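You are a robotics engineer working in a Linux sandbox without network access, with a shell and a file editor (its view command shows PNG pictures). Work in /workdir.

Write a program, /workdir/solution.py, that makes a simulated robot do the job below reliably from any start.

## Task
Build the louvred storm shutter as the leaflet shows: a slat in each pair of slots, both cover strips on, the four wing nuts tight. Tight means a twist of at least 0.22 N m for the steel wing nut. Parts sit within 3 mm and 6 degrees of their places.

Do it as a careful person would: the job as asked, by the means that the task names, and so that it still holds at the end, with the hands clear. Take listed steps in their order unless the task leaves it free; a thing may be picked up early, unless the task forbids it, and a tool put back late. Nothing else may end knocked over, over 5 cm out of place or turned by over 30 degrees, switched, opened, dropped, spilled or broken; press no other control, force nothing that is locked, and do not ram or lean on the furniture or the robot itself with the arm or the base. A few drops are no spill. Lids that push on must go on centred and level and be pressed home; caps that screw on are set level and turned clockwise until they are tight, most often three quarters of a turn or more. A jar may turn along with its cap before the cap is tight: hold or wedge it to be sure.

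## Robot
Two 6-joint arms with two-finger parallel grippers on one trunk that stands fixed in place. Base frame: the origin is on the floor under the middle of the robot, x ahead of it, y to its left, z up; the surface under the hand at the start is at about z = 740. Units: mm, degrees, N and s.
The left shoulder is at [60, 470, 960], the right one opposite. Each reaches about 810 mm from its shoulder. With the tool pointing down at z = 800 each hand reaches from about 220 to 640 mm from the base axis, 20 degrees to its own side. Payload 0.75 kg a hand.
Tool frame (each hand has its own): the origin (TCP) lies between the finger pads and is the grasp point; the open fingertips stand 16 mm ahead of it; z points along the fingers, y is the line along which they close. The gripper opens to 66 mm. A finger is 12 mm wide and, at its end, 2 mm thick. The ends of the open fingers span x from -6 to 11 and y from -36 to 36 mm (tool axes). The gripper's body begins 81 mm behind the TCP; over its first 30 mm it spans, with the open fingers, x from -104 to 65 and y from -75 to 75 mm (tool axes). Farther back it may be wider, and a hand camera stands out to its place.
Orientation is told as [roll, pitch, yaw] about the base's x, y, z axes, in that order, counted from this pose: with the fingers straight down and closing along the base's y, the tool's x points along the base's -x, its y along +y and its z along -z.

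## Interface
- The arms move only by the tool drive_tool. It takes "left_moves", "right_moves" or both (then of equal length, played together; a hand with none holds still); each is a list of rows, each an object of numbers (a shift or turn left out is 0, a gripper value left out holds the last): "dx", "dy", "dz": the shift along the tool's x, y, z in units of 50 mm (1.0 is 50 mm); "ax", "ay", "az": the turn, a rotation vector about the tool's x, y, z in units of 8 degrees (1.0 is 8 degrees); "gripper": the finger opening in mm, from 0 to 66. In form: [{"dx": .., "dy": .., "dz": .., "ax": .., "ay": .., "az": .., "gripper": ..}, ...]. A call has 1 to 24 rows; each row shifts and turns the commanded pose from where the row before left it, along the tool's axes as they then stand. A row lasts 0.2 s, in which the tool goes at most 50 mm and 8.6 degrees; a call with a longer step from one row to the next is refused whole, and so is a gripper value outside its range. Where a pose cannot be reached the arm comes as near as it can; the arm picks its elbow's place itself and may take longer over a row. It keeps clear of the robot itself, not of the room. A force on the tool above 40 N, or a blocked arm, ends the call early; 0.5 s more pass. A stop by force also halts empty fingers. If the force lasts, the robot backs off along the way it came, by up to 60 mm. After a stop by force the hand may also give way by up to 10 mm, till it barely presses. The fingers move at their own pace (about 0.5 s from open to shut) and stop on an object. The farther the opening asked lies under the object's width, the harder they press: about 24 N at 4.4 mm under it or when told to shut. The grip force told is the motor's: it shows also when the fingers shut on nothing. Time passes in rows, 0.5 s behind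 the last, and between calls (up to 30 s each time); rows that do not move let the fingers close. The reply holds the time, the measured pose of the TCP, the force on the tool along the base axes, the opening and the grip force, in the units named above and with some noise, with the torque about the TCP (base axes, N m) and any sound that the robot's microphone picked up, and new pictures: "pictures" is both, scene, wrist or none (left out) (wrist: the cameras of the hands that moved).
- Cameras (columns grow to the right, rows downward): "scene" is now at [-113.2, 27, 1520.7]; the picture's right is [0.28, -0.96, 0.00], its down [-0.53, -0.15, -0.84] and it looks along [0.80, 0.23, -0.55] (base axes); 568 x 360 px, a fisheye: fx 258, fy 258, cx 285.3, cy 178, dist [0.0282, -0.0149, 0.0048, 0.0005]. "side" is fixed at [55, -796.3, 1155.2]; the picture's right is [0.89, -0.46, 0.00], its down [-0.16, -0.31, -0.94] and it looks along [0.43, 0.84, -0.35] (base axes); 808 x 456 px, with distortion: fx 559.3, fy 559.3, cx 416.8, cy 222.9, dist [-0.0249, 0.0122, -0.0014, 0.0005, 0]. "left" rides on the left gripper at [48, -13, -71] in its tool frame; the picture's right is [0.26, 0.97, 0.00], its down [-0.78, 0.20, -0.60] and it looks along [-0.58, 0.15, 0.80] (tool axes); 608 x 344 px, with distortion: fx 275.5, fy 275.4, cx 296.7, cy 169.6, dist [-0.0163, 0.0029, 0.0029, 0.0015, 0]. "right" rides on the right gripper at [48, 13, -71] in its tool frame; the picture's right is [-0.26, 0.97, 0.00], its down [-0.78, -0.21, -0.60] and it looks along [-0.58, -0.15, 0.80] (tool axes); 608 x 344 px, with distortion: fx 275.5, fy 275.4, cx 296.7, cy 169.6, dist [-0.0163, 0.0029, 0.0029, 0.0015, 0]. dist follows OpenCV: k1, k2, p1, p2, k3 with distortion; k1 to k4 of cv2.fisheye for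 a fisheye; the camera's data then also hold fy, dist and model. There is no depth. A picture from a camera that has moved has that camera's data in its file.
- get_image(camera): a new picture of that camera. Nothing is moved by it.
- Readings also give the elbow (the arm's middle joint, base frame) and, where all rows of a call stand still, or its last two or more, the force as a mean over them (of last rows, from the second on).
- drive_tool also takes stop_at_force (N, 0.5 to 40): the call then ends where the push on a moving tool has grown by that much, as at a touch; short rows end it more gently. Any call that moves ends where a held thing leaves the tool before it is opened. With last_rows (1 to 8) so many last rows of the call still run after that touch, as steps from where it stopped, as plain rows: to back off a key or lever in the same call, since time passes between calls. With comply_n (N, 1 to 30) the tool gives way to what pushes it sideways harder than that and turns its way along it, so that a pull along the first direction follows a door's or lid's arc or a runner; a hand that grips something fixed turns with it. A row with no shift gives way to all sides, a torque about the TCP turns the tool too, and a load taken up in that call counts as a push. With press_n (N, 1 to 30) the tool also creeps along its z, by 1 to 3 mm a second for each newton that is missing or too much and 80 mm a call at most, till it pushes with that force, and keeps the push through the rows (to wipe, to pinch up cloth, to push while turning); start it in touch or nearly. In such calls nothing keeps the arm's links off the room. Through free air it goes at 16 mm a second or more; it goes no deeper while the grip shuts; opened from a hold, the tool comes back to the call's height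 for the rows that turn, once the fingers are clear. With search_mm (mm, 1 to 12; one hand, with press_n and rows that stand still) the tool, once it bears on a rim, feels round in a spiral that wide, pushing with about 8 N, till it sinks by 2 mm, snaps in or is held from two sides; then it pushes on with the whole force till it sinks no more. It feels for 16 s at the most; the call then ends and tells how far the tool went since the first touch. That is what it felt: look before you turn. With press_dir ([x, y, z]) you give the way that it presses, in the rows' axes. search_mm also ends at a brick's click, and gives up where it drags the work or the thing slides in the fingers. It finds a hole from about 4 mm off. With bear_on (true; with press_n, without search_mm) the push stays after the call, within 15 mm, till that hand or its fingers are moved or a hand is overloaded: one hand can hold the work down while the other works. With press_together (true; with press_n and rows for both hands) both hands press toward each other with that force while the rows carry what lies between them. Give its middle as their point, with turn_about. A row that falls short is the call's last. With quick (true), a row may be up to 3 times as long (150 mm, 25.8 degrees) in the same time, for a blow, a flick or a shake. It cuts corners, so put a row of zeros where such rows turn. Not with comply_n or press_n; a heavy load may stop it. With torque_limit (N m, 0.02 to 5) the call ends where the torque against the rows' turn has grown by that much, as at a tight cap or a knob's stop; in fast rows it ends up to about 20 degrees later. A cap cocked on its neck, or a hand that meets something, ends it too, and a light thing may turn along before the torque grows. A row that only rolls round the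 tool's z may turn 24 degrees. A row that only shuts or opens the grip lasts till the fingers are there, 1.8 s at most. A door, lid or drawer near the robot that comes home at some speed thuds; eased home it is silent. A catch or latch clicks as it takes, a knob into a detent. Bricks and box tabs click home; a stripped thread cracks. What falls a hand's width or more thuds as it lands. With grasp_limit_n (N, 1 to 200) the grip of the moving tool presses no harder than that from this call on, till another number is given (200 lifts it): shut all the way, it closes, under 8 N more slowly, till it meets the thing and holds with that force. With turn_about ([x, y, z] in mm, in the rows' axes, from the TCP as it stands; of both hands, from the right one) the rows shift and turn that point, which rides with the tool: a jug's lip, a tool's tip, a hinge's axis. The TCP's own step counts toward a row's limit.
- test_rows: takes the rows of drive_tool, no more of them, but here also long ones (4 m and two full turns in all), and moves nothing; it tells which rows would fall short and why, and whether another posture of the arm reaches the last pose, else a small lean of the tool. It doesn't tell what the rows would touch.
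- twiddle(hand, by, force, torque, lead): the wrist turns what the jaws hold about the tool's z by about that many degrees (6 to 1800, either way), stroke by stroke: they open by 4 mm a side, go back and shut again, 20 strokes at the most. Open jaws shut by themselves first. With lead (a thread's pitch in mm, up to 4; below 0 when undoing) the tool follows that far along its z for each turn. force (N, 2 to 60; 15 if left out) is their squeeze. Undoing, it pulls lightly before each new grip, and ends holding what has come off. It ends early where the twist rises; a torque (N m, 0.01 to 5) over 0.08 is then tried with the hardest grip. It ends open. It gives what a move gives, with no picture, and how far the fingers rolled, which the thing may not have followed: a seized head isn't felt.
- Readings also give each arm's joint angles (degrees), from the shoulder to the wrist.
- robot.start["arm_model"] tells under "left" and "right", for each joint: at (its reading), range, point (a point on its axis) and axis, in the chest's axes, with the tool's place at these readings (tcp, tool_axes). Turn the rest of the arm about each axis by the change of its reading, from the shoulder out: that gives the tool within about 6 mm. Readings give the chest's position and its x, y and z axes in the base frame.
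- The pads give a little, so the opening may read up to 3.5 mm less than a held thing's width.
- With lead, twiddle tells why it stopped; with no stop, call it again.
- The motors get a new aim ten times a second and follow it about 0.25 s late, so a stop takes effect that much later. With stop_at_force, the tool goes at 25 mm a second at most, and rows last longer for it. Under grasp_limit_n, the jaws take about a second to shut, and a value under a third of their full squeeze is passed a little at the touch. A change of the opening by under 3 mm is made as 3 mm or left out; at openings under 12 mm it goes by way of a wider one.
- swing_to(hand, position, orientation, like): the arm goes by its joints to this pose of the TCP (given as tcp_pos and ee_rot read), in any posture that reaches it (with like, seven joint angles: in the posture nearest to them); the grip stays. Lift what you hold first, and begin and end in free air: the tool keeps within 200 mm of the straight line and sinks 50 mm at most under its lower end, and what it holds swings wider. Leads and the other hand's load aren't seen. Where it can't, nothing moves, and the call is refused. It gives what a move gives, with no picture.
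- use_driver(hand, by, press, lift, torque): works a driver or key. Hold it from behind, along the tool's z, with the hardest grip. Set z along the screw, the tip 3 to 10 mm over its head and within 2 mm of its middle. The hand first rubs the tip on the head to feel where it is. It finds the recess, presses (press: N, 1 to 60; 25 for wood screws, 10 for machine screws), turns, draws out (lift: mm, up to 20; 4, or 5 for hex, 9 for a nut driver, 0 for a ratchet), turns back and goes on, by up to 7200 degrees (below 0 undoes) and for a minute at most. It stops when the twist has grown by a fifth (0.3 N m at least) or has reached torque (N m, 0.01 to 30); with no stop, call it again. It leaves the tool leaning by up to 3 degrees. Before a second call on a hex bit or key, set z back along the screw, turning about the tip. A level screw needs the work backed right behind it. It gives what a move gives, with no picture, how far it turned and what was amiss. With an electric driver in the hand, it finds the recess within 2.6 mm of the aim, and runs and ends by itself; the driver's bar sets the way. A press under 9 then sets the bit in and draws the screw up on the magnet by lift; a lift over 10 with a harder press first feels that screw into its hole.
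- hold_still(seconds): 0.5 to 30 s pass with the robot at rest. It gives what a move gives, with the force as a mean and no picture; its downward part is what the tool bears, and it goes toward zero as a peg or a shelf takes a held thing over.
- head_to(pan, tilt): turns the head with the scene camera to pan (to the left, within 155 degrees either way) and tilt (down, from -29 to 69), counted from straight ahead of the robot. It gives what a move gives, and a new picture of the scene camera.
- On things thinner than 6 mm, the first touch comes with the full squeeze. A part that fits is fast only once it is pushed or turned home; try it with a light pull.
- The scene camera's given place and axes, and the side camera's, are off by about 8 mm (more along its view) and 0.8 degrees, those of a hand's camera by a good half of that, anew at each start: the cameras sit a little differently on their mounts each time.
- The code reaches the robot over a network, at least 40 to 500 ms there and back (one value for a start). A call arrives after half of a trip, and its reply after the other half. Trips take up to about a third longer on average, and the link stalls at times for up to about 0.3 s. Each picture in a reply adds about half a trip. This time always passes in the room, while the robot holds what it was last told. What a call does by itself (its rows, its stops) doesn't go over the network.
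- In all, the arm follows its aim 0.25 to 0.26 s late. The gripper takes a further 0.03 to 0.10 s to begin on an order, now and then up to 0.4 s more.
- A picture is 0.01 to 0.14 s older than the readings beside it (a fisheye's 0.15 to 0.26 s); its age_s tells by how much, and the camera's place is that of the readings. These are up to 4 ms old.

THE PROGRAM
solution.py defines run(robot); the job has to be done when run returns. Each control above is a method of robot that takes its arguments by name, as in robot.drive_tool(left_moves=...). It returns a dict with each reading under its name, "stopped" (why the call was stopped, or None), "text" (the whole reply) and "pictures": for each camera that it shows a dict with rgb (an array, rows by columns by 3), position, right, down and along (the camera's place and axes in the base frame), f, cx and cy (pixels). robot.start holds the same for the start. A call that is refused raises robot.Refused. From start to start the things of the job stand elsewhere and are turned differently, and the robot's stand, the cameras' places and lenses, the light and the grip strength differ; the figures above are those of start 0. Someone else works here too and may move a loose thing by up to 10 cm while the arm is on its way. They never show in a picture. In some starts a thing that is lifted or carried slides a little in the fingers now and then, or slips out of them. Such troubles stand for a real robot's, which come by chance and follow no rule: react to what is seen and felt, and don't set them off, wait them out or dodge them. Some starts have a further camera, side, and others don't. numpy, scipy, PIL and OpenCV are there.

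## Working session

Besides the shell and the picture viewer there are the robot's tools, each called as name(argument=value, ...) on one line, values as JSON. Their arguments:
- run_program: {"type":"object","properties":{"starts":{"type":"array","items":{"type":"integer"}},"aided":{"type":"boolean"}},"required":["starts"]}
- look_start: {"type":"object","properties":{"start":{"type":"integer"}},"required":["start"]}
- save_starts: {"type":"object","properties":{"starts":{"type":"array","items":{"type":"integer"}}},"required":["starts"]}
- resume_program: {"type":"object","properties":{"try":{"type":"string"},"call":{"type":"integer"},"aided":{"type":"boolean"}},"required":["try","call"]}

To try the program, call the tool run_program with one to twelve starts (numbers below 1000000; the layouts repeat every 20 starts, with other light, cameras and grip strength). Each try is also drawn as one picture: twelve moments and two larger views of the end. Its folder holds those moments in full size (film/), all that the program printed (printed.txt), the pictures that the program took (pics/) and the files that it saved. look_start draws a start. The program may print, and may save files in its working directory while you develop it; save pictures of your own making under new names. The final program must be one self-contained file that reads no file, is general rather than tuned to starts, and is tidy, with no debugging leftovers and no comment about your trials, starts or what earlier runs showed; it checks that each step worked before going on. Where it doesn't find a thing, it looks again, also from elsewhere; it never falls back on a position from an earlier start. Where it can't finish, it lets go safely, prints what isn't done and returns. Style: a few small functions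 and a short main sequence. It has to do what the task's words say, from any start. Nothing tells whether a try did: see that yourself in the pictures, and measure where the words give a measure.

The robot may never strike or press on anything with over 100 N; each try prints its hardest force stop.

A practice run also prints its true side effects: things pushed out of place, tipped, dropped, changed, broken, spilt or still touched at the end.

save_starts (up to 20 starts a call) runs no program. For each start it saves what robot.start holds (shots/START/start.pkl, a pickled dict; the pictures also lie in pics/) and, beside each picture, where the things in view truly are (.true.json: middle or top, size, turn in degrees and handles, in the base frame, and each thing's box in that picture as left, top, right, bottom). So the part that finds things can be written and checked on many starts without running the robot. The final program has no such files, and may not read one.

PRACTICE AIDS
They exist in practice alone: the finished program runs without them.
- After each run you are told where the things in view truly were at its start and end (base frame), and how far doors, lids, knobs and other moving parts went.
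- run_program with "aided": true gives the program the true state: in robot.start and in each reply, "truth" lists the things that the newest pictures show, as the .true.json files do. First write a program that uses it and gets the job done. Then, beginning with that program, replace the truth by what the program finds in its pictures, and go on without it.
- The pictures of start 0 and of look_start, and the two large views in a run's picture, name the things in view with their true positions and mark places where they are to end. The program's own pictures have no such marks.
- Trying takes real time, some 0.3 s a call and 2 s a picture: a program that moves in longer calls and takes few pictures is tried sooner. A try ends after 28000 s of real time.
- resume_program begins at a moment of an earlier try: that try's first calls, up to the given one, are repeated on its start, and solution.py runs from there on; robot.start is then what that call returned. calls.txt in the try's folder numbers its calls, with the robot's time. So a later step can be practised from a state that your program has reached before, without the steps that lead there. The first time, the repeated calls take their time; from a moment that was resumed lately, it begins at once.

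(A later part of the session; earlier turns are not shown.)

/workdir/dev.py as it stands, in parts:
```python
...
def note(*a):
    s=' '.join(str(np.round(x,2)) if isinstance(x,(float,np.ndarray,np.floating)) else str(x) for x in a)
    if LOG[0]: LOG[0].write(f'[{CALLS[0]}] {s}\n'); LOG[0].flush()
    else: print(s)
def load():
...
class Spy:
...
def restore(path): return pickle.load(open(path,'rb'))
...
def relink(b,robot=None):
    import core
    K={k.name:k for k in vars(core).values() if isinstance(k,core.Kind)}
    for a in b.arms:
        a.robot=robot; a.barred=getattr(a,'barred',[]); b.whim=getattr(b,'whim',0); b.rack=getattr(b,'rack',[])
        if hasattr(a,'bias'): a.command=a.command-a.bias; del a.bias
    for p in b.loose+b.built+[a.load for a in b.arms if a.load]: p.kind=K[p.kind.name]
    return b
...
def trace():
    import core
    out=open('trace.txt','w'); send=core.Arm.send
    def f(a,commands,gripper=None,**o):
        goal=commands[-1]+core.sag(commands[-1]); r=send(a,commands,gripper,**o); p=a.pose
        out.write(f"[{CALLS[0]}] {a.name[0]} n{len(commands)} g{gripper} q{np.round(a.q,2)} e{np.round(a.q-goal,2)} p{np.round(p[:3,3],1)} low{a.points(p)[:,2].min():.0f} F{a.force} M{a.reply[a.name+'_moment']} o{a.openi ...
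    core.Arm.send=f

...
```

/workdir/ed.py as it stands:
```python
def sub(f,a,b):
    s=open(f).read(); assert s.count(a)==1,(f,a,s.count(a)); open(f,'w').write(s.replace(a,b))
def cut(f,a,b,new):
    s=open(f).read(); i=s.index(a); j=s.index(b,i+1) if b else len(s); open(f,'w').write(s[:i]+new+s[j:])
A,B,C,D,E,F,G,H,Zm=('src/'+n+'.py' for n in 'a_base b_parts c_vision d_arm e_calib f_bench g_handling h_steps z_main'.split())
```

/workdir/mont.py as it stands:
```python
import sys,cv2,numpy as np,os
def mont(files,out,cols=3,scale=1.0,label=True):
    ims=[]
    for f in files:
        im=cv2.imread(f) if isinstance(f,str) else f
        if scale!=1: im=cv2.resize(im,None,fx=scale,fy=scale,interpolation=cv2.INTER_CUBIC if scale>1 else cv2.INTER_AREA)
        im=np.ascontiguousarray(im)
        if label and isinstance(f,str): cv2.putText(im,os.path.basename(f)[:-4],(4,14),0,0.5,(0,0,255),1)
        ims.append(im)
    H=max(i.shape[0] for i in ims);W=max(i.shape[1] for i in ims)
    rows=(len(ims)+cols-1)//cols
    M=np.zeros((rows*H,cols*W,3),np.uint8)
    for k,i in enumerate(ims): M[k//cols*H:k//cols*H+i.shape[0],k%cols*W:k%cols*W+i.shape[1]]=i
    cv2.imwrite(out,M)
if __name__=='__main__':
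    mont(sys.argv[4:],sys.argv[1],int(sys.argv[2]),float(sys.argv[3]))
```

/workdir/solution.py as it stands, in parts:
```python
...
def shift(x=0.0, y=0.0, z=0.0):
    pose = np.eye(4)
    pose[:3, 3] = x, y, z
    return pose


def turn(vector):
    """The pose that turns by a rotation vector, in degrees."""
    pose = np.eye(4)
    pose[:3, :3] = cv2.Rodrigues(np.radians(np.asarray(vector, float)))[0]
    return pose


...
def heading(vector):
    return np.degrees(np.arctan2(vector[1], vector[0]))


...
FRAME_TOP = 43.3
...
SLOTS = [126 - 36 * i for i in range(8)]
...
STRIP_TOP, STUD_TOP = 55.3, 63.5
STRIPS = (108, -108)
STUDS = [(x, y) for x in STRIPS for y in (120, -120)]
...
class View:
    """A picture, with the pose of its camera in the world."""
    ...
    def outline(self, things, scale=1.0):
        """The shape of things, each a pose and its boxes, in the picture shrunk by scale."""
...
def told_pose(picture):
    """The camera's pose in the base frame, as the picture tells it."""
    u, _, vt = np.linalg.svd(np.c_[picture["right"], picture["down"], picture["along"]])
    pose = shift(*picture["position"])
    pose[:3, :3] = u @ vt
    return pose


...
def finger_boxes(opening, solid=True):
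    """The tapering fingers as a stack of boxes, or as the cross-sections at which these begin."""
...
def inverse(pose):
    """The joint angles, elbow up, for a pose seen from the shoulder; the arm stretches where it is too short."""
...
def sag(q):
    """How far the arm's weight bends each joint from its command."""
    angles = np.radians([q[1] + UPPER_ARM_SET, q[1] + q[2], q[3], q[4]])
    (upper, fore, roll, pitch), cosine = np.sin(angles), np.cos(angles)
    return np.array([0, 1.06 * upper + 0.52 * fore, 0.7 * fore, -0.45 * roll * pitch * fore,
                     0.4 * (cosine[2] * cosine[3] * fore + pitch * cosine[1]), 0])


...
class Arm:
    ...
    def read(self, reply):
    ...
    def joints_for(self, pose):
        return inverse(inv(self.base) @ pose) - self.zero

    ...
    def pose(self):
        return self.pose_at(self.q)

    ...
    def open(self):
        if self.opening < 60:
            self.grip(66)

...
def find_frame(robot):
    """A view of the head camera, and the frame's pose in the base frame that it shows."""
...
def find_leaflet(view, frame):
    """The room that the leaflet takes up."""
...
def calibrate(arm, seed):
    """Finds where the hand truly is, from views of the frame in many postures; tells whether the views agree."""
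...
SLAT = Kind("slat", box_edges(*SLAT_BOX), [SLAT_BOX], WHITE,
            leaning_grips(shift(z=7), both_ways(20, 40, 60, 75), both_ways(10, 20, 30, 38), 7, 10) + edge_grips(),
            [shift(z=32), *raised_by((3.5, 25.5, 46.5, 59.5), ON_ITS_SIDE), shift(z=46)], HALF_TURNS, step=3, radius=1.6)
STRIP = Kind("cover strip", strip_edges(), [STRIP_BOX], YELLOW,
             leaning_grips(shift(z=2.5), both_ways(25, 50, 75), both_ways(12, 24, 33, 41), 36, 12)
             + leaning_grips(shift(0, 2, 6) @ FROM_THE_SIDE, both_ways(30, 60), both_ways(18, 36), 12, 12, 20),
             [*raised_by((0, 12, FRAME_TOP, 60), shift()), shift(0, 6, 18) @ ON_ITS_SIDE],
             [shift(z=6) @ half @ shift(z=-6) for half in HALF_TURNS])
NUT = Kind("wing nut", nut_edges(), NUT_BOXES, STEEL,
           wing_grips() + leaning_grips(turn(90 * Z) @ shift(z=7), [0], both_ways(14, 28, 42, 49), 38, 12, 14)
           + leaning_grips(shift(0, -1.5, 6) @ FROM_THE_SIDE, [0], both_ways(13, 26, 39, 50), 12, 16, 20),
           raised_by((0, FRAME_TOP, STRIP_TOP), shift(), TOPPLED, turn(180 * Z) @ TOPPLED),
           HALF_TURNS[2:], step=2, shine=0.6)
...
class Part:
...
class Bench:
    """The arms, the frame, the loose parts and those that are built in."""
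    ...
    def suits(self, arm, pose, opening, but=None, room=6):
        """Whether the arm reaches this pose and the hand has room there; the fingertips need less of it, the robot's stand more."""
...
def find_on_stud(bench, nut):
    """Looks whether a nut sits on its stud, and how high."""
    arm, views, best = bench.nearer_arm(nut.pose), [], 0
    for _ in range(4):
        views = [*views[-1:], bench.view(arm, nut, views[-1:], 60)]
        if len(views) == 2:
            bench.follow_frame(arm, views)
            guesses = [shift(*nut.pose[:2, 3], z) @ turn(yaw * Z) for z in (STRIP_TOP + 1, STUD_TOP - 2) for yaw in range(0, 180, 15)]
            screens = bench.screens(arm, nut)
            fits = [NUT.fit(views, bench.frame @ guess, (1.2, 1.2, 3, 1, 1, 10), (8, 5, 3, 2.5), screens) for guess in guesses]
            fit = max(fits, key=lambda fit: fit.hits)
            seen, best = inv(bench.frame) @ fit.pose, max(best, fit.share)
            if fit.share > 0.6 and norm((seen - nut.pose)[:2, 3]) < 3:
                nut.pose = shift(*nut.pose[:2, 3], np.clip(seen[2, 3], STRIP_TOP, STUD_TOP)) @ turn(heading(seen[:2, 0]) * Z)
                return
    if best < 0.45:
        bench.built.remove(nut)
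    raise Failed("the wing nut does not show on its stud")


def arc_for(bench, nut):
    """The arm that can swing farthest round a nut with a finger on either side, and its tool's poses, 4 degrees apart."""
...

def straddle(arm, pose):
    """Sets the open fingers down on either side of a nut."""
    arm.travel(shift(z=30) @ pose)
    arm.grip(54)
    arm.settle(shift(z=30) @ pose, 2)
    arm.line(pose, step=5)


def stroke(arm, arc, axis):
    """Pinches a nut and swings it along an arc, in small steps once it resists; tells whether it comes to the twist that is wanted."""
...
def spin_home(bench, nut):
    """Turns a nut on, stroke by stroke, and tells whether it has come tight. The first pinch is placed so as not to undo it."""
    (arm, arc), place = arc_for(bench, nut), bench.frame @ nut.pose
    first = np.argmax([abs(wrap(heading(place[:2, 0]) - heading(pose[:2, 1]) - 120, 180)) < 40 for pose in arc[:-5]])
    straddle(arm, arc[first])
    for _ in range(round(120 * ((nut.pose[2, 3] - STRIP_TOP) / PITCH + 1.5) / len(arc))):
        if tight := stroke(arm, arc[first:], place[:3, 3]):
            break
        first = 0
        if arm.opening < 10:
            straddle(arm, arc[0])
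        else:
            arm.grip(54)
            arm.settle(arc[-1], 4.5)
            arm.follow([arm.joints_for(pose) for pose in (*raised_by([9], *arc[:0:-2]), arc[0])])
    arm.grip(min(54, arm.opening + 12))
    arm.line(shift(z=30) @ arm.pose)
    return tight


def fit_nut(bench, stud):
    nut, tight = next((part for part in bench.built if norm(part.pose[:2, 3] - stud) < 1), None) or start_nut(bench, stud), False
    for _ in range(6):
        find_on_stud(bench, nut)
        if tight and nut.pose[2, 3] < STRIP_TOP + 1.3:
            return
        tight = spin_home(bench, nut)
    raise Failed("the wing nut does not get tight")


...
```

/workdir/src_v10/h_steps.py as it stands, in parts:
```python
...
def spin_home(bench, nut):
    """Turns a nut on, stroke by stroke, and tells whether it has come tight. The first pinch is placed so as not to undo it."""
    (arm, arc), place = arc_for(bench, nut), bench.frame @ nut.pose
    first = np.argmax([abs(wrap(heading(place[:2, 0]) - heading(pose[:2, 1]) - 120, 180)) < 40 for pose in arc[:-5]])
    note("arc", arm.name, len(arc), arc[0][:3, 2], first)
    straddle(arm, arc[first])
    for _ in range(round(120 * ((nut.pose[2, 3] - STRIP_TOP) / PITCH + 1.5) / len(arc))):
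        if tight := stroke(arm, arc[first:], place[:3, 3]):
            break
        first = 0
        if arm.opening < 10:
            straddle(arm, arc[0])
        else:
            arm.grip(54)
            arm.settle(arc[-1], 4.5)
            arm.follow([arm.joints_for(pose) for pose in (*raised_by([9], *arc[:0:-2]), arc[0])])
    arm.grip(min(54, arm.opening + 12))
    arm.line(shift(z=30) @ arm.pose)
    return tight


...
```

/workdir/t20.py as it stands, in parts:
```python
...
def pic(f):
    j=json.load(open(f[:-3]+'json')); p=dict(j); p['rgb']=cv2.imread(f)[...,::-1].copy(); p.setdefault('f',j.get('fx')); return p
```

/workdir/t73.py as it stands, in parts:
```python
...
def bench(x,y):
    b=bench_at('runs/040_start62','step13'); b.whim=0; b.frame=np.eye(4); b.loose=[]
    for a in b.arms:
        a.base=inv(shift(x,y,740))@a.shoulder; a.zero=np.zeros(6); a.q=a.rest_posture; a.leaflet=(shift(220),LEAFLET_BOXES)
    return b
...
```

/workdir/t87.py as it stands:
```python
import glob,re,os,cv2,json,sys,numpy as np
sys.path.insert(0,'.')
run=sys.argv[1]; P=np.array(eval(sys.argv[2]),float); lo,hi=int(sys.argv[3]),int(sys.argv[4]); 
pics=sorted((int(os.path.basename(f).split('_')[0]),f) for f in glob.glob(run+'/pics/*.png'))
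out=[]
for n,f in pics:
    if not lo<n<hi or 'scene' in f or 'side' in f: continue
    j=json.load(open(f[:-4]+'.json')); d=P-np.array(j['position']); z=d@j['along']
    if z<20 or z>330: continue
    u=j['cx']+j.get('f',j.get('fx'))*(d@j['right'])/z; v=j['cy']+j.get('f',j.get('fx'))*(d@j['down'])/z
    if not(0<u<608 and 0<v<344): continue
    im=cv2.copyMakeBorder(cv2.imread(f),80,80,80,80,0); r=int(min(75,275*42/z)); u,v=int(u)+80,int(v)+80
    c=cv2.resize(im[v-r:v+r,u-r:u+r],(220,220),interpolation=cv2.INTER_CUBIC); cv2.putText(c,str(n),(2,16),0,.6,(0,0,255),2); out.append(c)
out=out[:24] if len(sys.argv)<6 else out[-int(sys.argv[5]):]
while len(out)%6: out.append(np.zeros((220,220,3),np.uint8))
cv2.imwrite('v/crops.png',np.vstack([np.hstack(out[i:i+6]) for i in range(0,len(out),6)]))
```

View /workdir/v/crops.png

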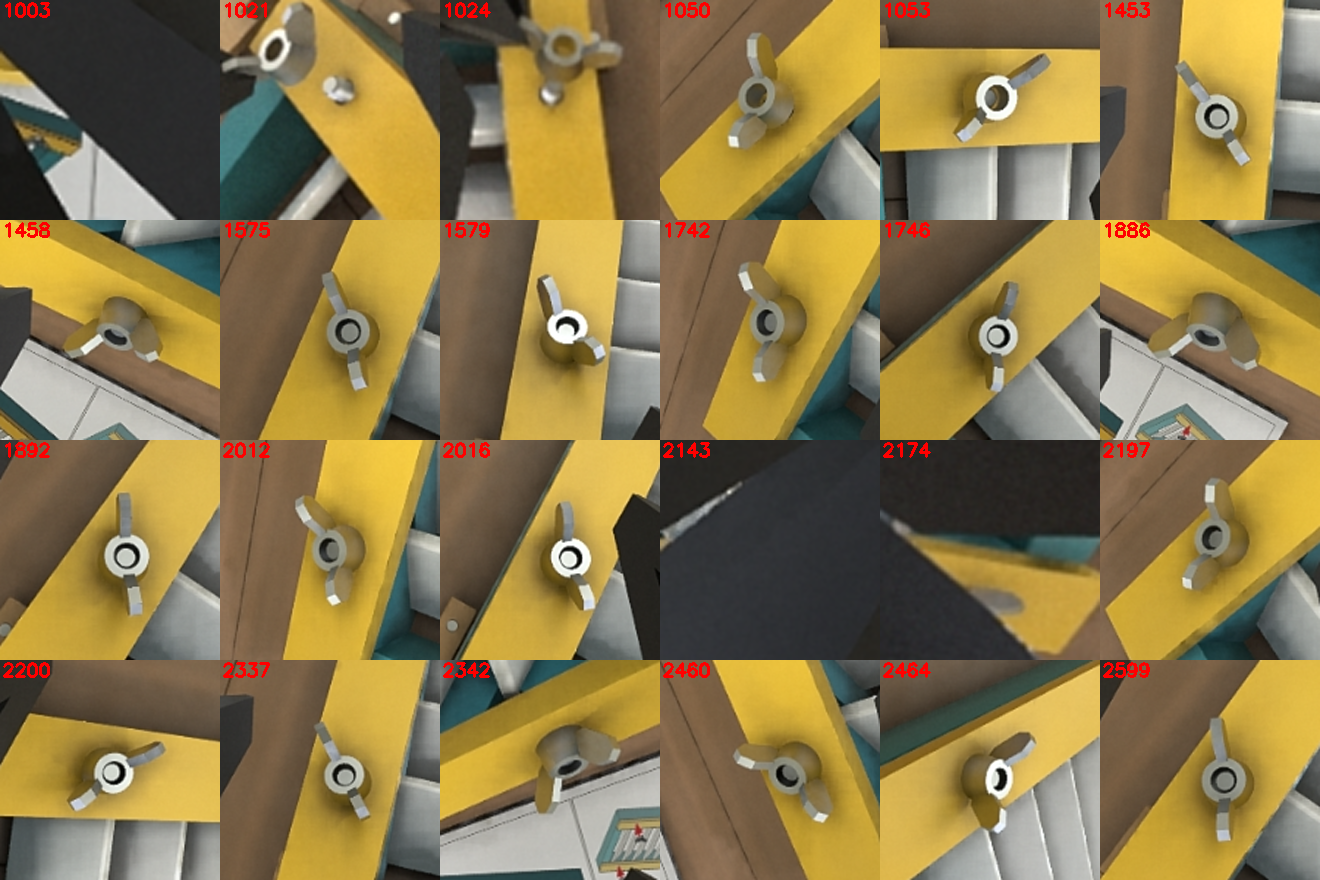

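```bash
cd /workdir; cat src/e_calib.py; cat t20.py | head -12; cat runs/050_start106/pics/008_left.json; ls runs/050_start106/pics/*.png | xargs -n1 basename | sort -n | head -60 | tr '\n' ' '
```

```text
# ---------------------------------------------------------------- calibration on the frame

FRAME = Model(frame_edges(), FRAME_BARS, TEAL)
FREE = (50, 50, 50, 10, 10, 10)


def is_teal(rgb):
    return (rgb @ np.float32(TEAL) > 0.25 * rgb[..., 1] + 2).astype(np.float32)


def find_frame(robot):
    """A view of the head camera, and the frame's pose in the base frame that it shows."""
    for pan, tilt in ((0, 52), (20, 60), (-20, 42)):
        picture = robot.head_to(pan=pan, tilt=tilt)["pictures"]["scene"]
        view = View(picture, told_pose(picture))
        low, step = np.array([100, -600]), 4
        teal = mosaic([view], [is_teal(view.rgb)], low, (900, 600), TABLE + 30, step)
        ring = np.ones((252 // step, 368 // step), np.float32)
        ring[12:-12, 10:-10] = -0.3
        score, middle, yaw = best_places(teal, ring, range(-40, 41, 2))[0]
        if score > 0.5:
            rough = shift(*(low + step * middle), TABLE) @ turn(yaw * Z)
            return view, FRAME.fit([view], rough, (20, 20, 0, 0, 0, 3), (4, 3, 2, 2)).pose
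    raise Failed("the frame is not to be seen")


def find_leaflet(view, frame):
    """The room that the leaflet takes up."""
    low, step = frame[:2, 3] + (140, -400), 4
    pale = mosaic([view], [np.sign(view.against_table()[0] - 0.16) * (1 - is_teal(view.rgb))], low, low + (200, 800), TABLE, step)
    foot = np.pad(np.ones((3, 416 // step), np.float32), ((3, 0), (4, 4)), constant_values=-1)
    score, middle, yaw = best_places(pale, foot, range(-24, 25))[0]
    pose = inv(frame) @ shift(*(low + step * middle), TABLE) @ turn(yaw * Z)
    note("leaflet", untwist(pose)[[0, 1, 5]], score)
    return (pose, LEAFLET_BOXES) if score > 0.7 else BEHIND_THE_FRAME


def frame_in(view):
    """The frame's fit in a hand camera's picture whose pose may be several degrees off."""
    small = cv2.resize(view.rgb, None, fx=0.25, fy=0.25, interpolation=cv2.INTER_AREA)
    free = cv2.resize(view.covered, small.shape[1::-1], interpolation=cv2.INTER_NEAREST) == 0
    teal, best = np.pad((2 * is_teal(small) - 1) * free, 12), (-np.inf, None)
    for roll in (-6, -3, 0, 3, 6):
        rolled = view.pose @ turn(roll * Z) @ inv(view.pose)
        bars = np.float32(view.outline([(rolled, FRAME_BARS)], 0.25))
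        _, score, _, place = cv2.minMaxLoc(cv2.matchTemplate(teal, bars, cv2.TM_CCORR))
        if score > best[0]:
            pan, tilt = np.degrees((np.array(place) - 12) * 3.6 / view.lens["f"])
            best = (score, view.pose @ turn((-tilt, pan, 0)) @ inv(view.pose) @ rolled)
    return FRAME.fit([view], best[1], FREE, (14, 10, 7, 5, 3, 2.5, 2.5))


def calibration_postures(arm, count, random):
    """Postures, as unlike each other as can be, in which the hand's camera has a good view of the frame."""
    lens, things, found = arm.lens, arm.tall_things(), []
    for _ in range(200000):
        roll, pitch, yaw = random.uniform((-50, -35, -130), (50, 40, 130))
        pose = shift(*random.uniform((-260, -300, 130), (20, 300, 270))) @ turn(yaw * Z) @ turn(pitch * Y) @ turn(roll * X) @ DOWN
        lens.pose = pose @ arm.mount
        if arm.slack(pose) > 6 and lens.pose[2, 3] > 170 and arm.room(arm.joints_for(pose), things) > 35:
            pixels = lens.project(FRAME.points[::8])
            if (lens.inside(pixels) & (sample(lens.covered, pixels[None])[0] == 0)).mean() > 0.5:
                found.append(arm.joints_for(pose))
        if len(found) == 120:
            break
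    else:
        raise Failed(f"the frame is beyond the reach of the {arm.name} hand")
    found = np.array(found)
    scaled, chosen = found / found.std(0), [0]
    while len(chosen) < count:
        chosen.append(norm(scaled[:, None] - scaled[chosen], axis=2).min(1).argmax())
    rest, order = [found[i] for i in chosen], [arm.q]
    while rest:
        order.append(rest.pop(int(np.argmin([abs(q - order[-1]).max() for q in rest]))))
    return order[1:]


def solve_calibration(arm, sightings, base, mount):
    """Fits the arm's base, joint zeros and camera mount to sightings (joints, view, fit); returns their misfits."""
    spread = np.repeat([20, 2, 3, 4, 0.5], [3, 3, 6, 3, 3])
    floor = np.diag(np.repeat([0.3, 0.05], 3) ** 2)
    cameras = [inv(fit.pose) @ view.pose for _, view, fit in sightings]
    weights = []
    for camera, (_, _, fit) in zip(cameras, sightings):
        carry = np.stack([untwist(inv(camera) @ twist(1e-3 * e) @ camera) * 1e3 for e in np.eye(6)], 1)
        doubt = carry @ inv(fit.information + 1e-4 * np.eye(6)) @ carry.T
        weights.append(np.linalg.cholesky(inv(doubt + floor)).T)

    def misfit(x):
        arm.base, arm.zero, arm.mount = base @ twist(x[:6]), x[6:12], mount @ twist(x[12:])
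        errors = [w @ untwist(inv(arm.pose_at(s[0]) @ arm.mount) @ camera) for s, camera, w in zip(sightings, cameras, weights)]
        return np.concatenate([*errors, x / spread])

    solution = least_squares(misfit, np.zeros(18), loss="soft_l1", x_scale=spread, ftol=1e-4)
    return norm(misfit(solution.x)[:-18].reshape(-1, 6), axis=1)


def calibrate(arm, seed):
    """Finds where the hand truly is, from views of the frame in many postures; tells whether the views agree."""
    base, zero, mount, shots = arm.base, arm.zero, arm.mount, []
    for q in calibration_postures(arm, 16, np.random.default_rng(seed)):
        arm.travel(arm.pose_at(q))
        view = arm.look()
        shots.append((arm.q, view))
    for sight in (frame_in, frame_in, lambda view: FRAME.fit([view], np.eye(4), FREE, (4, 2.5, 2))):
        sightings = [(q, view, sight(view)) for q, view in shots]
        good = [(q, view, fit) for q, view, fit in sightings if fit.share > 0.5 and fit.hits > 100]
        misfits = solve_calibration(arm, good, base, mount)
        for q, view in shots:
            view.pose = arm.pose_at(q) @ arm.mount
        note("calib", arm.name, len(good), misfits)
    note(arm.zero, untwist(inv(base) @ arm.base), untwist(inv(mount) @ arm.mount))
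    agree = len(good) >= 8 and np.median(misfits) < 4
    if not agree:
        arm.base, arm.zero, arm.mount = base, zero, mount
    return agree
import json,cv2
from mont import mont
def pic(f):
    j=json.load(open(f[:-3]+'json')); p=dict(j); p['rgb']=cv2.imread(f)[...,::-1].copy(); p.setdefault('f',j.get('fx')); return p
{"position": [315.1, 101.5, 1009.7], "right": [0.2273, 0.9324, -0.281], "down": [0.8329, -0.0366, 0.5521], "along": [0.5044, -0.3596, -0.785], "f": 275.5, "cx": 296.7, "cy": 169.6, "fy": 275.4, "dist": [-0.0163, 0.0029, 0.0029, 0.0015, 0], "model": "radial", "age_s": 0.034}000_left.png 000_right.png 000_scene.png 000_side.png 004_scene.png 008_left.png 011_left.png 015_left.png 018_left.png 022_left.png 025_left.png 029_left.png 033_left.png 037_left.png 041_left.png 044_left.png 048_left.png 052_left.png 055_left.png 059_left.png 065_left.png 072_right.png 075_right.png 079_right.png 083_right.png 086_right.png 090_right.png 093_right.png 097_right.png 100_right.png 104_right.png 107_right.png 111_right.png 114_right.png 118_right.png 122_right.png 126_right.png 132_left.png 136_left.png 139_left.png 142_left.png 145_left.png 149_left.png 152_left.png 156_left.png 159_left.png 162_left.png 167_right.png 170_right.png 173_right.png 177_right.png 180_right.png 183_right.png 186_right.png 190_right.png 193_right.png 196_right.png 201_right.png 207_right.png 214_right.png 
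```

save_starts(starts=[106])

```text
shots/106: start.pkl, pics/000_scene.true.json, pics/000_right.true.json, pics/000_left.true.json, pics/000_side.true.json
```

```bash
cd /workdir; export OMP_NUM_THREADS=1 OPENBLAS_NUM_THREADS=1; cat > t88.py <<'E'
import sys,pickle,glob,os; sys.path.insert(0,'/workdir')
import dev; c=dev.load(); from core import *
from t20 import pic
class R: pass
r=R(); r.start=pickle.load(open('shots/106/start.pkl','rb')); d='runs/050_start106/pics/'
r.head_to=lambda **k:{'pictures':{'scene':pic(d+'004_scene.png')}}
b=Bench(r); view,frame=find_frame(r); leaflet=find_leaflet(view,frame)
for a in b.arms: a.base,a.leaflet=inv(frame)@a.shoulder,leaflet
for a in b.arms:
    fs=iter(sorted(glob.glob(d+f'*_{a.name}.png'),key=lambda f:int(os.path.basename(f).split('_')[0]))[1:17]); m0=a.mount.copy()
    def look(a=a):
        p=pic(next(fs)); a.q=inverse(inv(a.shoulder)@told_pose(p)@inv(m0)); v=View(p,a.pose@a.mount)
        v.covered&=cv2.dilate(v.outline([(a.pose,finger_boxes(66))]),np.ones((17,17))); return v
    a.look=look; a.travel=lambda p:None; c.calibration_postures=lambda *x:[a.q]*16
    print(calibrate(a,0)); del a.look,a.travel
for a in b.arms: a.robot=None
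b.built=[Part(SLAT,shift(0,s,23.3)@turn(45*X)) for s in SLOTS]+[Part(STRIP,shift(x,0,FRAME_TOP)@turn(90*Z)) for x in STRIPS]+[Part(NUT,shift(108,120,STRIP_TOP)@turn(129*Z))]
pickle.dump((1457,b),open('b106.pkl','wb'))
arm,arc=arc_for(b,b.built[-1]); print(arm.name,len(arc),[round(heading(p[:2,2])) for p in arc[::3]],np.degrees(np.arccos(-arc[0][2,2])))
print(np.array([arm.joints_for(p) for p in arc[::3]]).round())
E
time python t88.py; sed -n '1455,1460p' runs/050_start106/calls.txt
cat > drv_106.py <<'E'
import sys,pickle,traceback; sys.path.insert(0,'/workdir')
import dev; from dev import note,sketch
c=dev.load(); from core import *
def run(robot):
    n,b=dev.restore('/workdir/b106.pkl'); robot=dev.Spy(robot,n); dev.relink(b,robot); dev.trace()
    for a in b.arms: a.read(robot.start); a.command=a.q-sag(a.q)
    nut=b.built[-1]
    try:
        find_on_stud(b,nut); print(spin_home(b,nut)); find_on_stud(b,nut)
    except Exception: note(traceback.format_exc()); print('EXCEPTION')
E
cp drv_106.py solution.py
```

```text
leaflet [239.96  24.44  -6.9 ] 1.7
calib left 16 [ 1.06  0.81  0.96  1.8   2.24  1.56  0.78  0.88  1.01  1.53  1.28  0.95  2.46  1.08  1.39 24.16]
calib left 16 [1.06 1.   0.94 1.75 2.23 1.53 0.74 0.87 1.01 1.48 1.27 0.92 2.52 0.96 1.4  0.76]
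calib left 16 [1.12 1.   1.03 1.81 2.19 1.54 0.69 0.89 0.9  1.44 1.22 0.9  2.57 0.93 1.34 0.79]
[ 0.26  0.16 -0.   -1.45 -0.91  3.5 ] [ 1.04 10.81  0.43 -0.09 -0.17  0.11] [-0.96 -0.43 10.63  0.07  0.06  0.14]
True
calib right 16 [1.55 1.66 0.71 3.22 1.2  1.61 0.75 2.18 0.72 1.54 1.06 1.33 1.13 0.75 2.06 2.02]
calib right 16 [1.54 2.37 0.71 3.22 1.13 1.61 0.75 2.16 0.7  1.52 1.09 1.36 1.12 0.67 2.09 1.95]
calib right 16 [1.5  2.3  0.74 3.13 1.18 1.7  0.7  2.17 0.64 1.34 1.02 1.37 1.18 0.69 2.06 1.47]
[ 0.57  0.17 -0.58 -2.94  0.12 -4.32] [-1.12 13.55 -0.88 -0.15  0.07  0.25] [-3.35  2.16 -3.01 -0.34  0.09  0.02]
True
left 19 [-4, -16, -28, -40, -52, -64, -76] 46.000000000000014
[[-49.  66.  38.  44.  49. -69.]
 [-46.  60.  50.  41.  35. -59.]
 [-43.  57.  56.  28.  25. -39.]
 [-40.  56.  58.   1.  21.  -3.]
 [-37.  57.  56. -26.  25.  33.]
 [-34.  60.  50. -38.  36.  53.]
 [-32.  67.  37. -41.  50.  62.]]
1455 2626.5 s drive_tool
1456 2627.4 s drive_tool
1457 2628.4 s drive_tool
1458 2630.2 s drive_tool
1459 2633.2 s drive_tool
1460 2634.2 s drive_tool
real	0m6.666s
user	0m6.418s
sys	0m0.064s
```

resume_program(try="050_start106", call=1386)

```text
start 106: the program ran to its end; ended at 2790 s after 183 calls; force stops 0; side effects: none; picture: runs/052_start106/film.png
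truly, at the start (base frame, mm): white louvre slat middle [578.0, 367.0, 772.0], turned -105.0 degrees; white louvre slat middle [571.0, 341.0, 772.0], turned -105.0 degrees; white louvre slat middle [564.0, 315.0, 772.0], turned -105.0 degrees; white louvre slat middle [556.0, 289.0, 772.0], turned -105.0 degrees; white louvre slat middle [549.0, 263.0, 772.0], turned -105.0 degrees; white louvre slat middle [542.0, 237.0, 772.0], turned -105.0 degrees; white louvre slat middle [535.0, 211.0, 772.0], turned -105.0 degrees; white louvre slat middle [528.0, 185.0, 772.0], turned -105.0 degrees; yellow cover strip middle [611.0, -352.0, 746.0], turned -2.0 degrees; yellow cover strip middle [496.0, -417.0, 746.0], turned -2.0 degrees; steel wing nut middle [505.0, -615.0, 750.0], turned -119.0 degrees; steel wing nut middle [596.0, -595.0, 750.0], turned -130.0 degrees; steel wing nut middle [314.0, -195.0, 750.0], turned -140.0 degrees; steel wing nut middle [750.0, -461.0, 750.0], turned -81.0 degrees; teal shutter frame middle [490.0, -100.0, 772.0], turned -90.0 degrees; wooden slat holder middle [553.0, 276.0, 751.0], turned -105.0 degrees
truly, at the end (base frame, mm): white louvre slat middle [492.0, -47.0, 763.0], turned 90.0 degrees; white louvre slat middle [492.0, 25.0, 763.0], turned 90.0 degrees; white louvre slat middle [492.0, -11.0, 763.0], turned -90.0 degrees; white louvre slat middle [491.0, -83.0, 763.0], turned 90.0 degrees; white louvre slat middle [491.0, -119.0, 763.0], turned 90.0 degrees; white louvre slat middle [491.0, -155.0, 763.0], turned 90.0 degrees; white louvre slat middle [491.0, -191.0, 763.0], turned -90.0 degrees; white louvre slat middle [490.0, -227.0, 763.0], turned -90.0 degrees; yellow cover strip middle [384.0, -101.0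, 790.0], turned 90.0 degrees; yellow cover strip middle [599.0, -101.0, 790.0], turned -90.0 degrees; steel wing nut middle [505.0, -615.0, 750.0], turned -119.0 degrees; steel wing nut middle [596.0, -595.0, 750.0], turned -130.0 degrees; steel wing nut middle [599.0, 19.0, 806.0], turned 129.0 degrees; steel wing nut middle [750.0, -461.0, 750.0], turned -81.0 degrees; teal shutter frame middle [491.0, -101.0, 772.0], turned -90.0 degrees; leaflet middle [828.0, -89.0, 873.0], turned -97.0 degrees
False
```

```bash
cd /workdir; cp final_v10.py solution.py; cat runs/051_start106/log.txt | cut -c1-200 | head -120
```

```text
cat: runs/051_start106/log.txt: No such file or directory
```

```bash
cd /workdir; cat runs/052_start106/log.txt | cut -c1-170 | sed 's/  */ /g' | head -110
```

```text
[1464] frame True [-0.05 -2.42 0.21 -0. 0.12 0.55] 589 0.94 0.98
[1464] on stud [-0.17 0.14 0.25 0.41 -0.21 -0.32] 55.55 128.68 161 0.88 0.93
[1464] arc left 19 [ 0.72 -0.05 -0.69] 10
[1476] pinch True 9 [-0.14 0.36 0.28]
[1478] STOP drive_tool stopped in row 4 (left hand): the torque grew by the amount asked; the commanded pose is now the measured one
[1478] swing 8 True [-1.56 0.94 -1.7 -0.32 0.02 -0.4 ] 13.9 24.9 0.11 [-2.4 -0.6 -0.2]
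[1482] pinch True 19 [ 0.47 -0.06 0.12]
[1484] STOP drive_tool stopped in row 5 (left hand): the torque grew by the amount asked; the commanded pose is now the measured one
[1484] swing 9 True [-1.69 1.14 0.12 -1.03 -0.33 -1.02] 15.1 23.8 0.02 [-1.6 0.3 1.3]
[1485] tw 1 0 [-1.68 1.31 -0.36 -0.45 -0.24 0.37] 15.3 24.6 0.11 0.11 [ 1.4 -2.1 1.1]
[1486] tw 2 0 [-1.95 1.41 -0.44 -0.41 -0.3 0.31] 15.3 24.8 0.09 0.1 [-3.7 2.4 4.3]
[1487] tw 3 0 [-2.37 1.33 -0.57 -0.32 -0.45 0.19] 15.0 23.7 0.01 0.01 [-0.1 -0.2 1.9]
[1488] tw 4 0 [-2.28 0.99 -0.61 -0.51 -0.57 0.16] 14.6 23.4 0.08 0.08 [ 0.6 -1.7 1.6]
[1489] tw 5 0 [-2.7 0.98 -0.33 -0.39 -0.23 0.05] 14.5 22.0 0.03 0.03 [-0.8 -0.2 2.4]
[1490] tw 6 0 [-2.64 0.75 -0.67 -0.6 -0.36 -0.04] 14.1 21.6 0.05 0.05 [ 0.7 -1.9 0.7]
[1491] tw 7 0 [-2.69 0.85 -0.82 -0.4 -0.23 -0.05] 13.9 21.3 0.04 0.04 [-1.4 1.9 2.4]
[1492] tw 8 0 [-2.55 0.9 -1.3 -0.57 -0.18 -0.12] 13.8 20.9 0.19 0.2 [-3.5 1.4 2. ]
[1493] tw 9 0 [-2.87 1.06 -1.37 -0.4 -0.15 0.04] 13.9 21.2 0.3 0.32 [-3.9 1.8 3.2]
[1498] pinch True 19 [-0.75 0.35 -1.43]
[1500] STOP drive_tool stopped in row 5 (left hand): the torque grew by the amount asked; the commanded pose is now the measured one
[1500] swing 7 True [0.76 0.72 0.9 0.77 0.11 0.93] 15.3 25.9 0.07 [ 0.3 -0.8 -3.2]
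[1501] tw 1 0 [ 0.73 0.62 0.86 -0.59 -0.08 -0.19] 15.5 25.3 0.2 0.2 [ 5.1 -3.9 -1.6]
[1502] tw 2 0 [ 0.71 1.02 0.58 -0.54 -0.24 -0.12] 15.6 24.8 0.05 0.05 [ 3.3 -3.1 -0.9]
[1503] tw 3 0 [ 0.99 1.22 0.06 -0.42 -0.04 0.29] 15.5 25.1 0.06 0.07 [-3.7 2.7 0.9]
[1504] tw 4 0 [ 1.18 1.44 -0.62 -0.41 0.3 0.37] 15.3 24.9 0.06 0.07 [-5.4 5. 3.7]
[1505] tw 5 0 [ 1.35 1.7 -0.93 -0.36 0.45 0.17] 15.0 25.1 0.03 0.06 [-8.2 6.7 3.9]
[1506] tw 6 0 [ 1.47 1.84 -1.45 -0.59 0.53 0.27] 14.8 25.0 0.06 0.1 [-8.4 7.1 5.3]
[1507] tw 7 0 [ 2.03 1.95 -1.58 -0.44 0.67 0.02] 14.5 24.9 0.09 0.15 [-9.5 7.3 4.6]
[1508] tw 8 0 [ 2.08 2.01 -1.77 -0.62 0.53 -0.14] 14.5 25.0 0.12 0.17 [-8. 6.2 4.4]
[1509] tw 9 0 [ 1.53 2.18 -1.86 -0.19 0.54 -0.22] 14.5 25.0 0.18 0.24 [-8.2 6.3 3.6]
[1510] tw 10 0 [ 1.31 1.96 -1.81 -0.5 0.51 -0.22] 14.6 25.1 0.07 0.12 [-6.5 4.6 3.2]
[1511] tw 11 0 [ 1.23 1.61 -1.52 -0.55 0.24 -0.34] 14.8 25.5 0.26 0.3 [-6.3 4.5 2.1]
[1515] pinch True 19 [ 0.27 -0.07 -1.45]
[1517] STOP drive_tool stopped in row 5 (left hand): the torque grew by the amount asked; the commanded pose is now the measured one
[1517] swing 7 True [ 0.24 1.14 1. 0.74 -0.28 1.22] 15.1 25.1 0.07 [ 0.4 -0.5 -0.2]
[1518] tw 1 0 [ 0.24 1. 0.9 -0.43 0.21 -0.05] 15.5 25.3 0.18 0.18 [ 3.1 -2.7 -0.2]
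[1519] tw 2 0 [-0.05 1.04 0.67 -0.54 0.16 -0.27] 15.5 24.8 0.32 0.32 [ 0.8 -1.6 0.5]
[1520] tw 3 0 [-0.05 1.03 0.15 -0.59 0.16 0.08] 15.6 25.0 0.05 0.04 [ 4.4 -2.5 -0.2]
[1521] tw 4 0 [-0.2 1.41 -0.35 -0.39 0.48 0.15] 15.3 25.5 0.07 0.09 [-7.3 6.1 3.7]
[1522] tw 5 0 [ 0.03 1.65 -0.88 -0.21 0.73 0.17] 15.1 25.4 0.09 0.12 [-6.6 4.7 3.5]
[1523] tw 6 0 [ 0.24 1.85 -1.21 -0.27 0.6 0.27] 15.0 24.8 0.06 0.1 [-8.5 6.1 3.8]
[1524] tw 7 0 [ 0.7 1.95 -1.53 -0.39 0.67 0.17] 14.6 25.7 0.06 0.11 [-9.3 7.9 5.6]
[1525] tw 8 0 [ 0.47 2.39 -1.77 -0.03 0.89 -0. ] 14.5 24.8 0.09 0.15 [-9.2 5.8 5.4]
[1526] tw 9 0 [ 0.18 2.31 -1.63 -0.31 0.85 -0.08] 14.5 25.4 0.04 0.1 [-8.7 7.3 4.9]
[1527] tw 10 0 [ 0.19 2.11 -1.56 -0.34 0.68 -0.29] 14.3 25.0 0.13 0.17 [-5.5 3.9 4.8]
[1528] tw 11 0 [ 0.11 1.87 -1.55 -0.45 0.51 -0.48] 14.5 24.6 0.31 0.34 [-5.3 2.4 2.6]
[1532] pinch True 19 [-0.04 0.23 -1.47]
[1534] STOP drive_tool stopped in row 5 (left hand): the torque grew by the amount asked; the commanded pose is now the measured one
[1534] swing 8 True [-0.02 1.18 0.84 -0.94 0.03 -0.95] 15.1 24.6 0.03 [ 0.6 -1. 0.4]
[1535] tw 1 0 [-0.17 1.25 0.6 -0.25 0.14 -0.07] 15.5 25.4 0.22 0.21 [ 2.9 -2.2 0.3]
[1536] tw 2 0 [-0.44 1.16 0.25 -0.58 -0.14 0.23] 15.6 25.0 0.09 0.08 [ 3.4 -3.5 0.7]
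[1537] tw 3 0 [-0.04 1.47 -0.65 -0.73 0.01 0.17] 15.3 24.5 0.06 0.08 [-6. 4.8 3.2]
[1538] tw 4 0 [ 0.02 1.55 -1.01 -0.19 0.25 0.46] 15.0 24.8 0.08 0.11 [-7.6 5.4 5.1]
[1539] tw 5 0 [ 0.34 1.93 -1.46 -0.34 0.4 -0.08] 14.8 24.6 0.04 0.08 [-8.1 5.8 4.6]
[1540] tw 6 0 [ 0.57 2.07 -2.11 -0.28 0.46 0.1 ] 14.5 24.7 0.03 0.08 [-8.6 7. 4.5]
[1541] tw 7 0 [ 0.7 2.1 -2.4 -0.31 0.42 0.08] 14.3 24.8 0.06 0.1 [-7.2 6.3 4.6]
[1542] tw 8 0 [ 0.64 2.02 -2.53 -0.21 0.44 -0.43] 14.3 25.2 0.2 0.25 [-7.3 6.1 4.8]
[1543] tw 9 0 [ 0.43 2.15 -2.23 -0.25 0.49 -0.07] 14.3 25.5 0.1 0.16 [-8.3 6.5 5.3]
[1544] tw 10 0 [ 0.19 1.91 -2.07 -0.25 0.23 -0.04] 14.5 25.0 0.29 0.35 [-8.3 6.1 4.7]
[1549] pinch True 19 [-0.04 0.44 0.73]
[1551] STOP drive_tool stopped in row 5 (left hand): the torque grew by the amount asked; the commanded pose is now the measured one
[1551] swing 8 True [-1.74 0.69 -1.24 -1.07 -0.05 -0.88] 14.5 25.3 0.1 [ 0.1 -0.9 0.7]
[1552] tw 1 0 [-2.23 0.82 -0.82 -0.65 -0.43 0.17] 14.8 25.7 0.22 0.22 [-0.5 -0.3 3.9]
[1553] tw 2 0 [-2.65 0.95 -0.91 -0.65 -0.14 -0.05] 15.0 24.5 0.12 0.12 [-3.4 3.1 3.4]
[1554] tw 3 0 [-3.03 0.92 -0.76 -0.5 -0.39 0.53] 15.0 25.3 0.11 0.12 [-2.2 0.5 2.3]
[1555] tw 4 0 [-3.21 1.17 -0.56 -0.66 -0.34 0.13] 14.6 25.3 0.05 0.05 [-1.3 -0.5 2.2]
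[1556] tw 5 0 [-3.3 1.02 -0.87 -0.63 -0.18 0.08] 14.5 25.4 0.04 0.04 [-0.2 -0.2 1.9]
[1557] tw 6 0 [-3.57 0.86 -0.73 -0.63 -0.11 0.19] 14.1 24.8 0.07 0.07 [ 0.1 -0.1 2.1]
[1558] tw 7 0 [-3.85 0.86 -0.74 -0.57 -0.17 -0.04] 13.8 24.7 0.05 0.05 [-0.8 -0.3 1.5]
[1559] tw 8 0 [-3.91 0.83 -0.84 -0.8 -0.3 -0.05] 13.6 25.1 0.14 0.14 [ 0.3 -1.8 2.2]
[1560] tw 9 0 [-3.72 1.05 -0.98 -0.52 -0.1 -0.19] 13.4 25.4 0.07 0.08 [-1.8 0.4 2.8]
[1561] tw 10 0 [-3.69 1.1 -1.08 -0.8 -0.34 -0.24] 13.8 24.6 0.3 0.31 [-2.3 1.2 2.9]
[1571] pinch True 19 [-0.85 0.74 -1.13]
[1573] STOP drive_tool stopped in row 9 (left hand): the torque grew by the amount asked; the commanded pose is now the measured one
[1573] swing 18 True [ 0.48 1.92 -1.04 -0.68 0.03 -0.76] 14.5 25.3 0.04 [-0.6 0.5 4.4]
[1585] pinch True 19 [-0.15 1.36 -0.85]
[1587] STOP drive_tool stopped in row 9 (left hand): the torque grew by the amount asked; the commanded pose is now the measured one
[1587] swing 18 True [-0.41 1.85 -0.83 -0.87 -0.16 -0.82] 14.5 22.6 0.07 [0.4 0. 4.6]
[1590] pinch True 19 [ 1.17 0.15 -1.3 ]
[1592] swing 18 False [ 0.12 2.12 -0.85 -0.31 -0.1 -0.68] 14.5 25.1 0.33 [-6.4 4.3 2.6]
[1597] pinch True 19 [ 0.85 1.18 -0.15]
[1599] STOP drive_tool stopped in row 5 (left hand): the torque grew by the amount asked; the commanded pose is now the measured one
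[1599] swing 8 True [-0.65 1.05 -0.02 0.1 -0.05 -0.48] 15.0 23.9 0.06 [-0.4 -1.2 0.4]
[1600] tw 1 0 [-0.95 0.95 -0.02 -0.35 -0.05 -0.06] 15.3 24.3 0.15 0.15 [ 3.6 -3.7 -0.6]
[1601] tw 2 0 [-1.12 1.08 -0.33 -0.74 -0.34 -0.12] 15.3 24.8 0.17 0.17 [ 1.4 -1.2 2.5]
[1602] tw 3 0 [-0.89 1.29 -0.78 -0.69 -0.09 0.31] 15.1 25.1 -0.02 -0.01 [-2.7 2. 1. ]
[1603] tw 4 0 [-0.44 1.53 -1.39 -0.52 -0.04 0.25] 15.0 23.8 0.04 0.06 [-5. 4.3 3.6]
[1604] tw 5 0 [-0.16 1.8 -1.36 -0.51 0.02 -0. ] 14.6 23.6 0.04 0.06 [-5.5 4.4 4.4]
[1605] tw 6 0 [ 0.09 2.16 -1.91 -0.1 0.26 0.1 ] 14.5 22.5 0.03 0.09 [-10.2 6.9 6.6]
[1606] tw 7 0 [ 0.18 2. -2.27 -0.66 0.25 0.16] 14.3 22.5 0.08 0.12 [-6.4 4.9 5. ]
[1607] tw 8 0 [ 0.26 2.04 -2.4 -0.44 0.07 -0.21] 14.3 21.8 0.15 0.2 [-7.1 5.9 4.5]
[1608] tw 9 0 [-0.02 1.87 -2.17 -0.58 0.22 -0.06] 14.3 22.1 0.07 0.12 [-7. 5. 3.9]
[1609] tw 10 0 [-0.19 1.63 -2.1 -0.37 0.31 -0.48] 14.5 22.7 0.33 0.38 [-7. 4.8 3.2]
[1612] pinch True 19 [-0.65 -0.82 -1.4 ]
[1614] STOP drive_tool stopped in row 6 (left hand): the torque grew by the amount asked; the commanded pose is now the measured one
[1614] swing 7 True [0.38 0.91 0.7 0.81 0.11 1.07] 15.1 25.0 0.06 [-0.4 -0.4 0.4]
[1615] tw 1 0 [ 0.2 0.79 0.92 -0.37 0.11 0.02] 15.3 25.0 0.22 0.23 [-0.6 -1.1 1.4]
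[1616] tw 2 0 [-0.07 0.92 0.82 -0.52 -0.04 -0.13] 15.5 25.4 0.24 0.24 [ 2.1 -1.4 -0.5]
[1617] tw 3 0 [-0.3 1.05 0.38 -0.4 -0.15 0.01] 15.6 24.9 0.17 0.16 [ 2.2 -1.2 -0.9]
[1618] tw 4 0 [-0.15 1.41 -0.14 -0.17 0.08 0.23] 15.5 24.8 0.11 0.14 [-8.6 5.2 4.4]
[1619] tw 5 0 [ 0.08 1.68 -0.49 -0.28 0.14 0.18] 15.1 25.1 0.06 0.08 [-6.7 6. 4.7]
[1620] tw 6 0 [ 0.24 1.94 -0.78 -0.36 0.2 -0.08] 15.0 24.8 0.05 0.09 [-8.7 7. 4.7]
[1621] tw 7 0 [ 0.82 2.17 -1.51 -0.19 0.36 0.1 ] 14.6 25.4 0.03 0.08 [-8.7 6.9 6. ]
[1622] tw 8 0 [ 0.93 2.19 -2.04 -0.5 0.23 0.01] 14.5 24.9 0.1 0.15 [-8.3 5.7 6. ]
[1623] tw 9 0 [ 0.84 2.21 -2.14 -0.26 0.25 -0.35] 14.5 25.0 0.12 0.17 [-6.8 4.9 4.1]
[1624] tw 10 0 [ 0.63 2.07 -2. -0.37 0.31 -0.07] 14.3 24.9 0.1 0.15 [-7.8 5.3 3.3]
[1625] tw 11 0 [ 0.45 1.92 -1.74 -0.49 0.13 -0.47] 14.5 25.1 0.32 0.35 [-4.8 2.6 3.3]
[1640] frame True [ 0.21 -3.09 0.41 -0.05 0.06 0.21] 336 0.86 0.96
[1640] on stud [ 0.01 -0.53 0.12 -0.33 0.03 0.93] 55.67 129.61 151 0.83 0.86
```

```bash
cd /workdir; python t87.py runs/050_start108 "(548,70,806)" 900 2700 6; cp v/crops.png v/crops108.png
```

```text
(no output)
```

View /workdir/v/crops108.png

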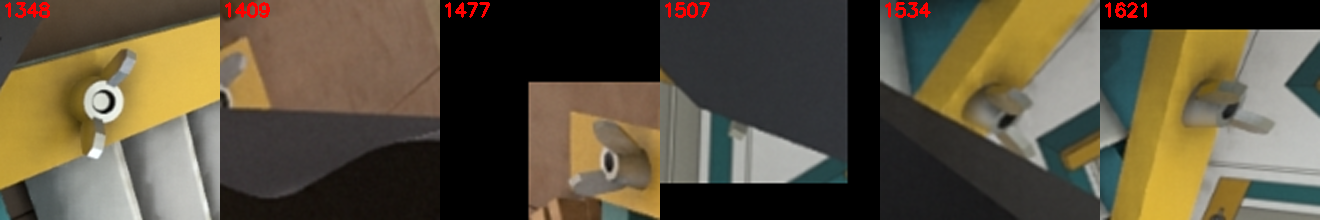

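```bash
cd /workdir; export OMP_NUM_THREADS=1 OPENBLAS_NUM_THREADS=1; python - <<'E'
from ed import *
sub(H,'''def straddle(arm, pose):''','''def is_down(nut):
    return nut.pose[2, 3] < STRIP_TOP + 1.3


def roll_on(bench, arm, end, nut):
    """Poses in which the wrist alone rolls on from the end of an arc, for a nut that comes tight just there."""
    rolled = [shift(z=roll / 15) @ end @ shift(3.5) @ turn(roll * Z) @ shift(-3.5) for roll in range(5, 31, 5)]
    return list(itertools.takewhile(lambda pose: bench.suits(arm, pose, 22, nut), rolled))


def straddle(arm, pose):''')
sub(H,'''    note("arc", arm.name, len(arc), arc[0][:3, 2], first)
''','''    beyond = roll_on(bench, arm, arc[-1], nut) if is_down(nut) else []
    note("arc", arm.name, len(arc), arc[0][:3, 2], first, len(beyond))
''')
sub(H,"stroke(arm, arc[first:], place[:3, 3])","stroke(arm, arc[first:] + beyond, place[:3, 3])")
sub(H,'''        if arm.opening < 10:
            straddle''','''        if arm.opening < 10 or beyond:
            straddle''')
sub(H,"if tight and nut.pose[2, 3] < STRIP_TOP + 1.3:","if tight and is_down(nut):")
sub(H,'''    for _ in range(6):
        find_on_stud''','''    for _ in range(4):
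        find_on_stud''')
E
cat > t89.py <<'E'
import sys,pickle; sys.path.insert(0,'/workdir')
import dev; c=dev.load(); from core import *
n,b=dev.restore('b106.pkl'); dev.relink(b); nut=b.built[-1]
for stud in STUDS:
    nut.pose[:2,3]=stud; arm,arc=arc_for(b,nut); r=roll_on(b,arm,arc[-1],nut)
    print(stud,arm.name,len(arc),len(r),[round(heading(p[:2,1])) for p in arc[-2:]+r], [arm.joints_for(p).round() for p in (arc[-1],*r[-1:])])
E
python t89.py; grep -E "g0 " runs/052_start106/trace.txt | sed 's/.*F/F/' | head -5; cp drv_106.py solution.py
```

```text
(108, 120) left 19 6 [18, 14, 11, 7, 3, 0, -4, -8] [array([-32.,  67.,  37., -41.,  50.,  62.]), array([-32.,  66.,  38., -41.,  49.,  92.])]
(108, -120) right 70 5 [-18, -22, -27, -32, -37, -42, -47] [array([ 23.,  62.,  34.,   3.,  84., 141.]), array([ 23.,  62.,  34.,   3.,  84., 166.])]
(-108, 120) left 70 6 [-98, -102, -107, -112, -117, -122, -127, -132] [array([-55.,  50.,  58.,   1.,  73., 134.]), array([-55.,  49.,  59.,   1.,  73., 164.])]
(-108, -120) right 70 6 [10, 6, 1, -4, -9, -14, -19, -24] [array([ 36.,  24., 107.,   3.,  50., 125.]), array([ 36.,  23., 107.,   3.,  50., 155.])]
F[-3.8 3.4 3.4] M[0.02, 0.09, 0.04] o15.5
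F[-0.1 0. 0.1] M[-0.11, 0.0, -0.1] o14.6
F[-5. 5.5 2.2] M[-0.12, 0.07, -0.05] o15.1
F[ 3.3 -4.7 0.5] M[-0.06, 0.01, -0.03] o15.1
F[-1.3 1.7 0.6] M[0.0, -0.05, -0.09] o15.1
```

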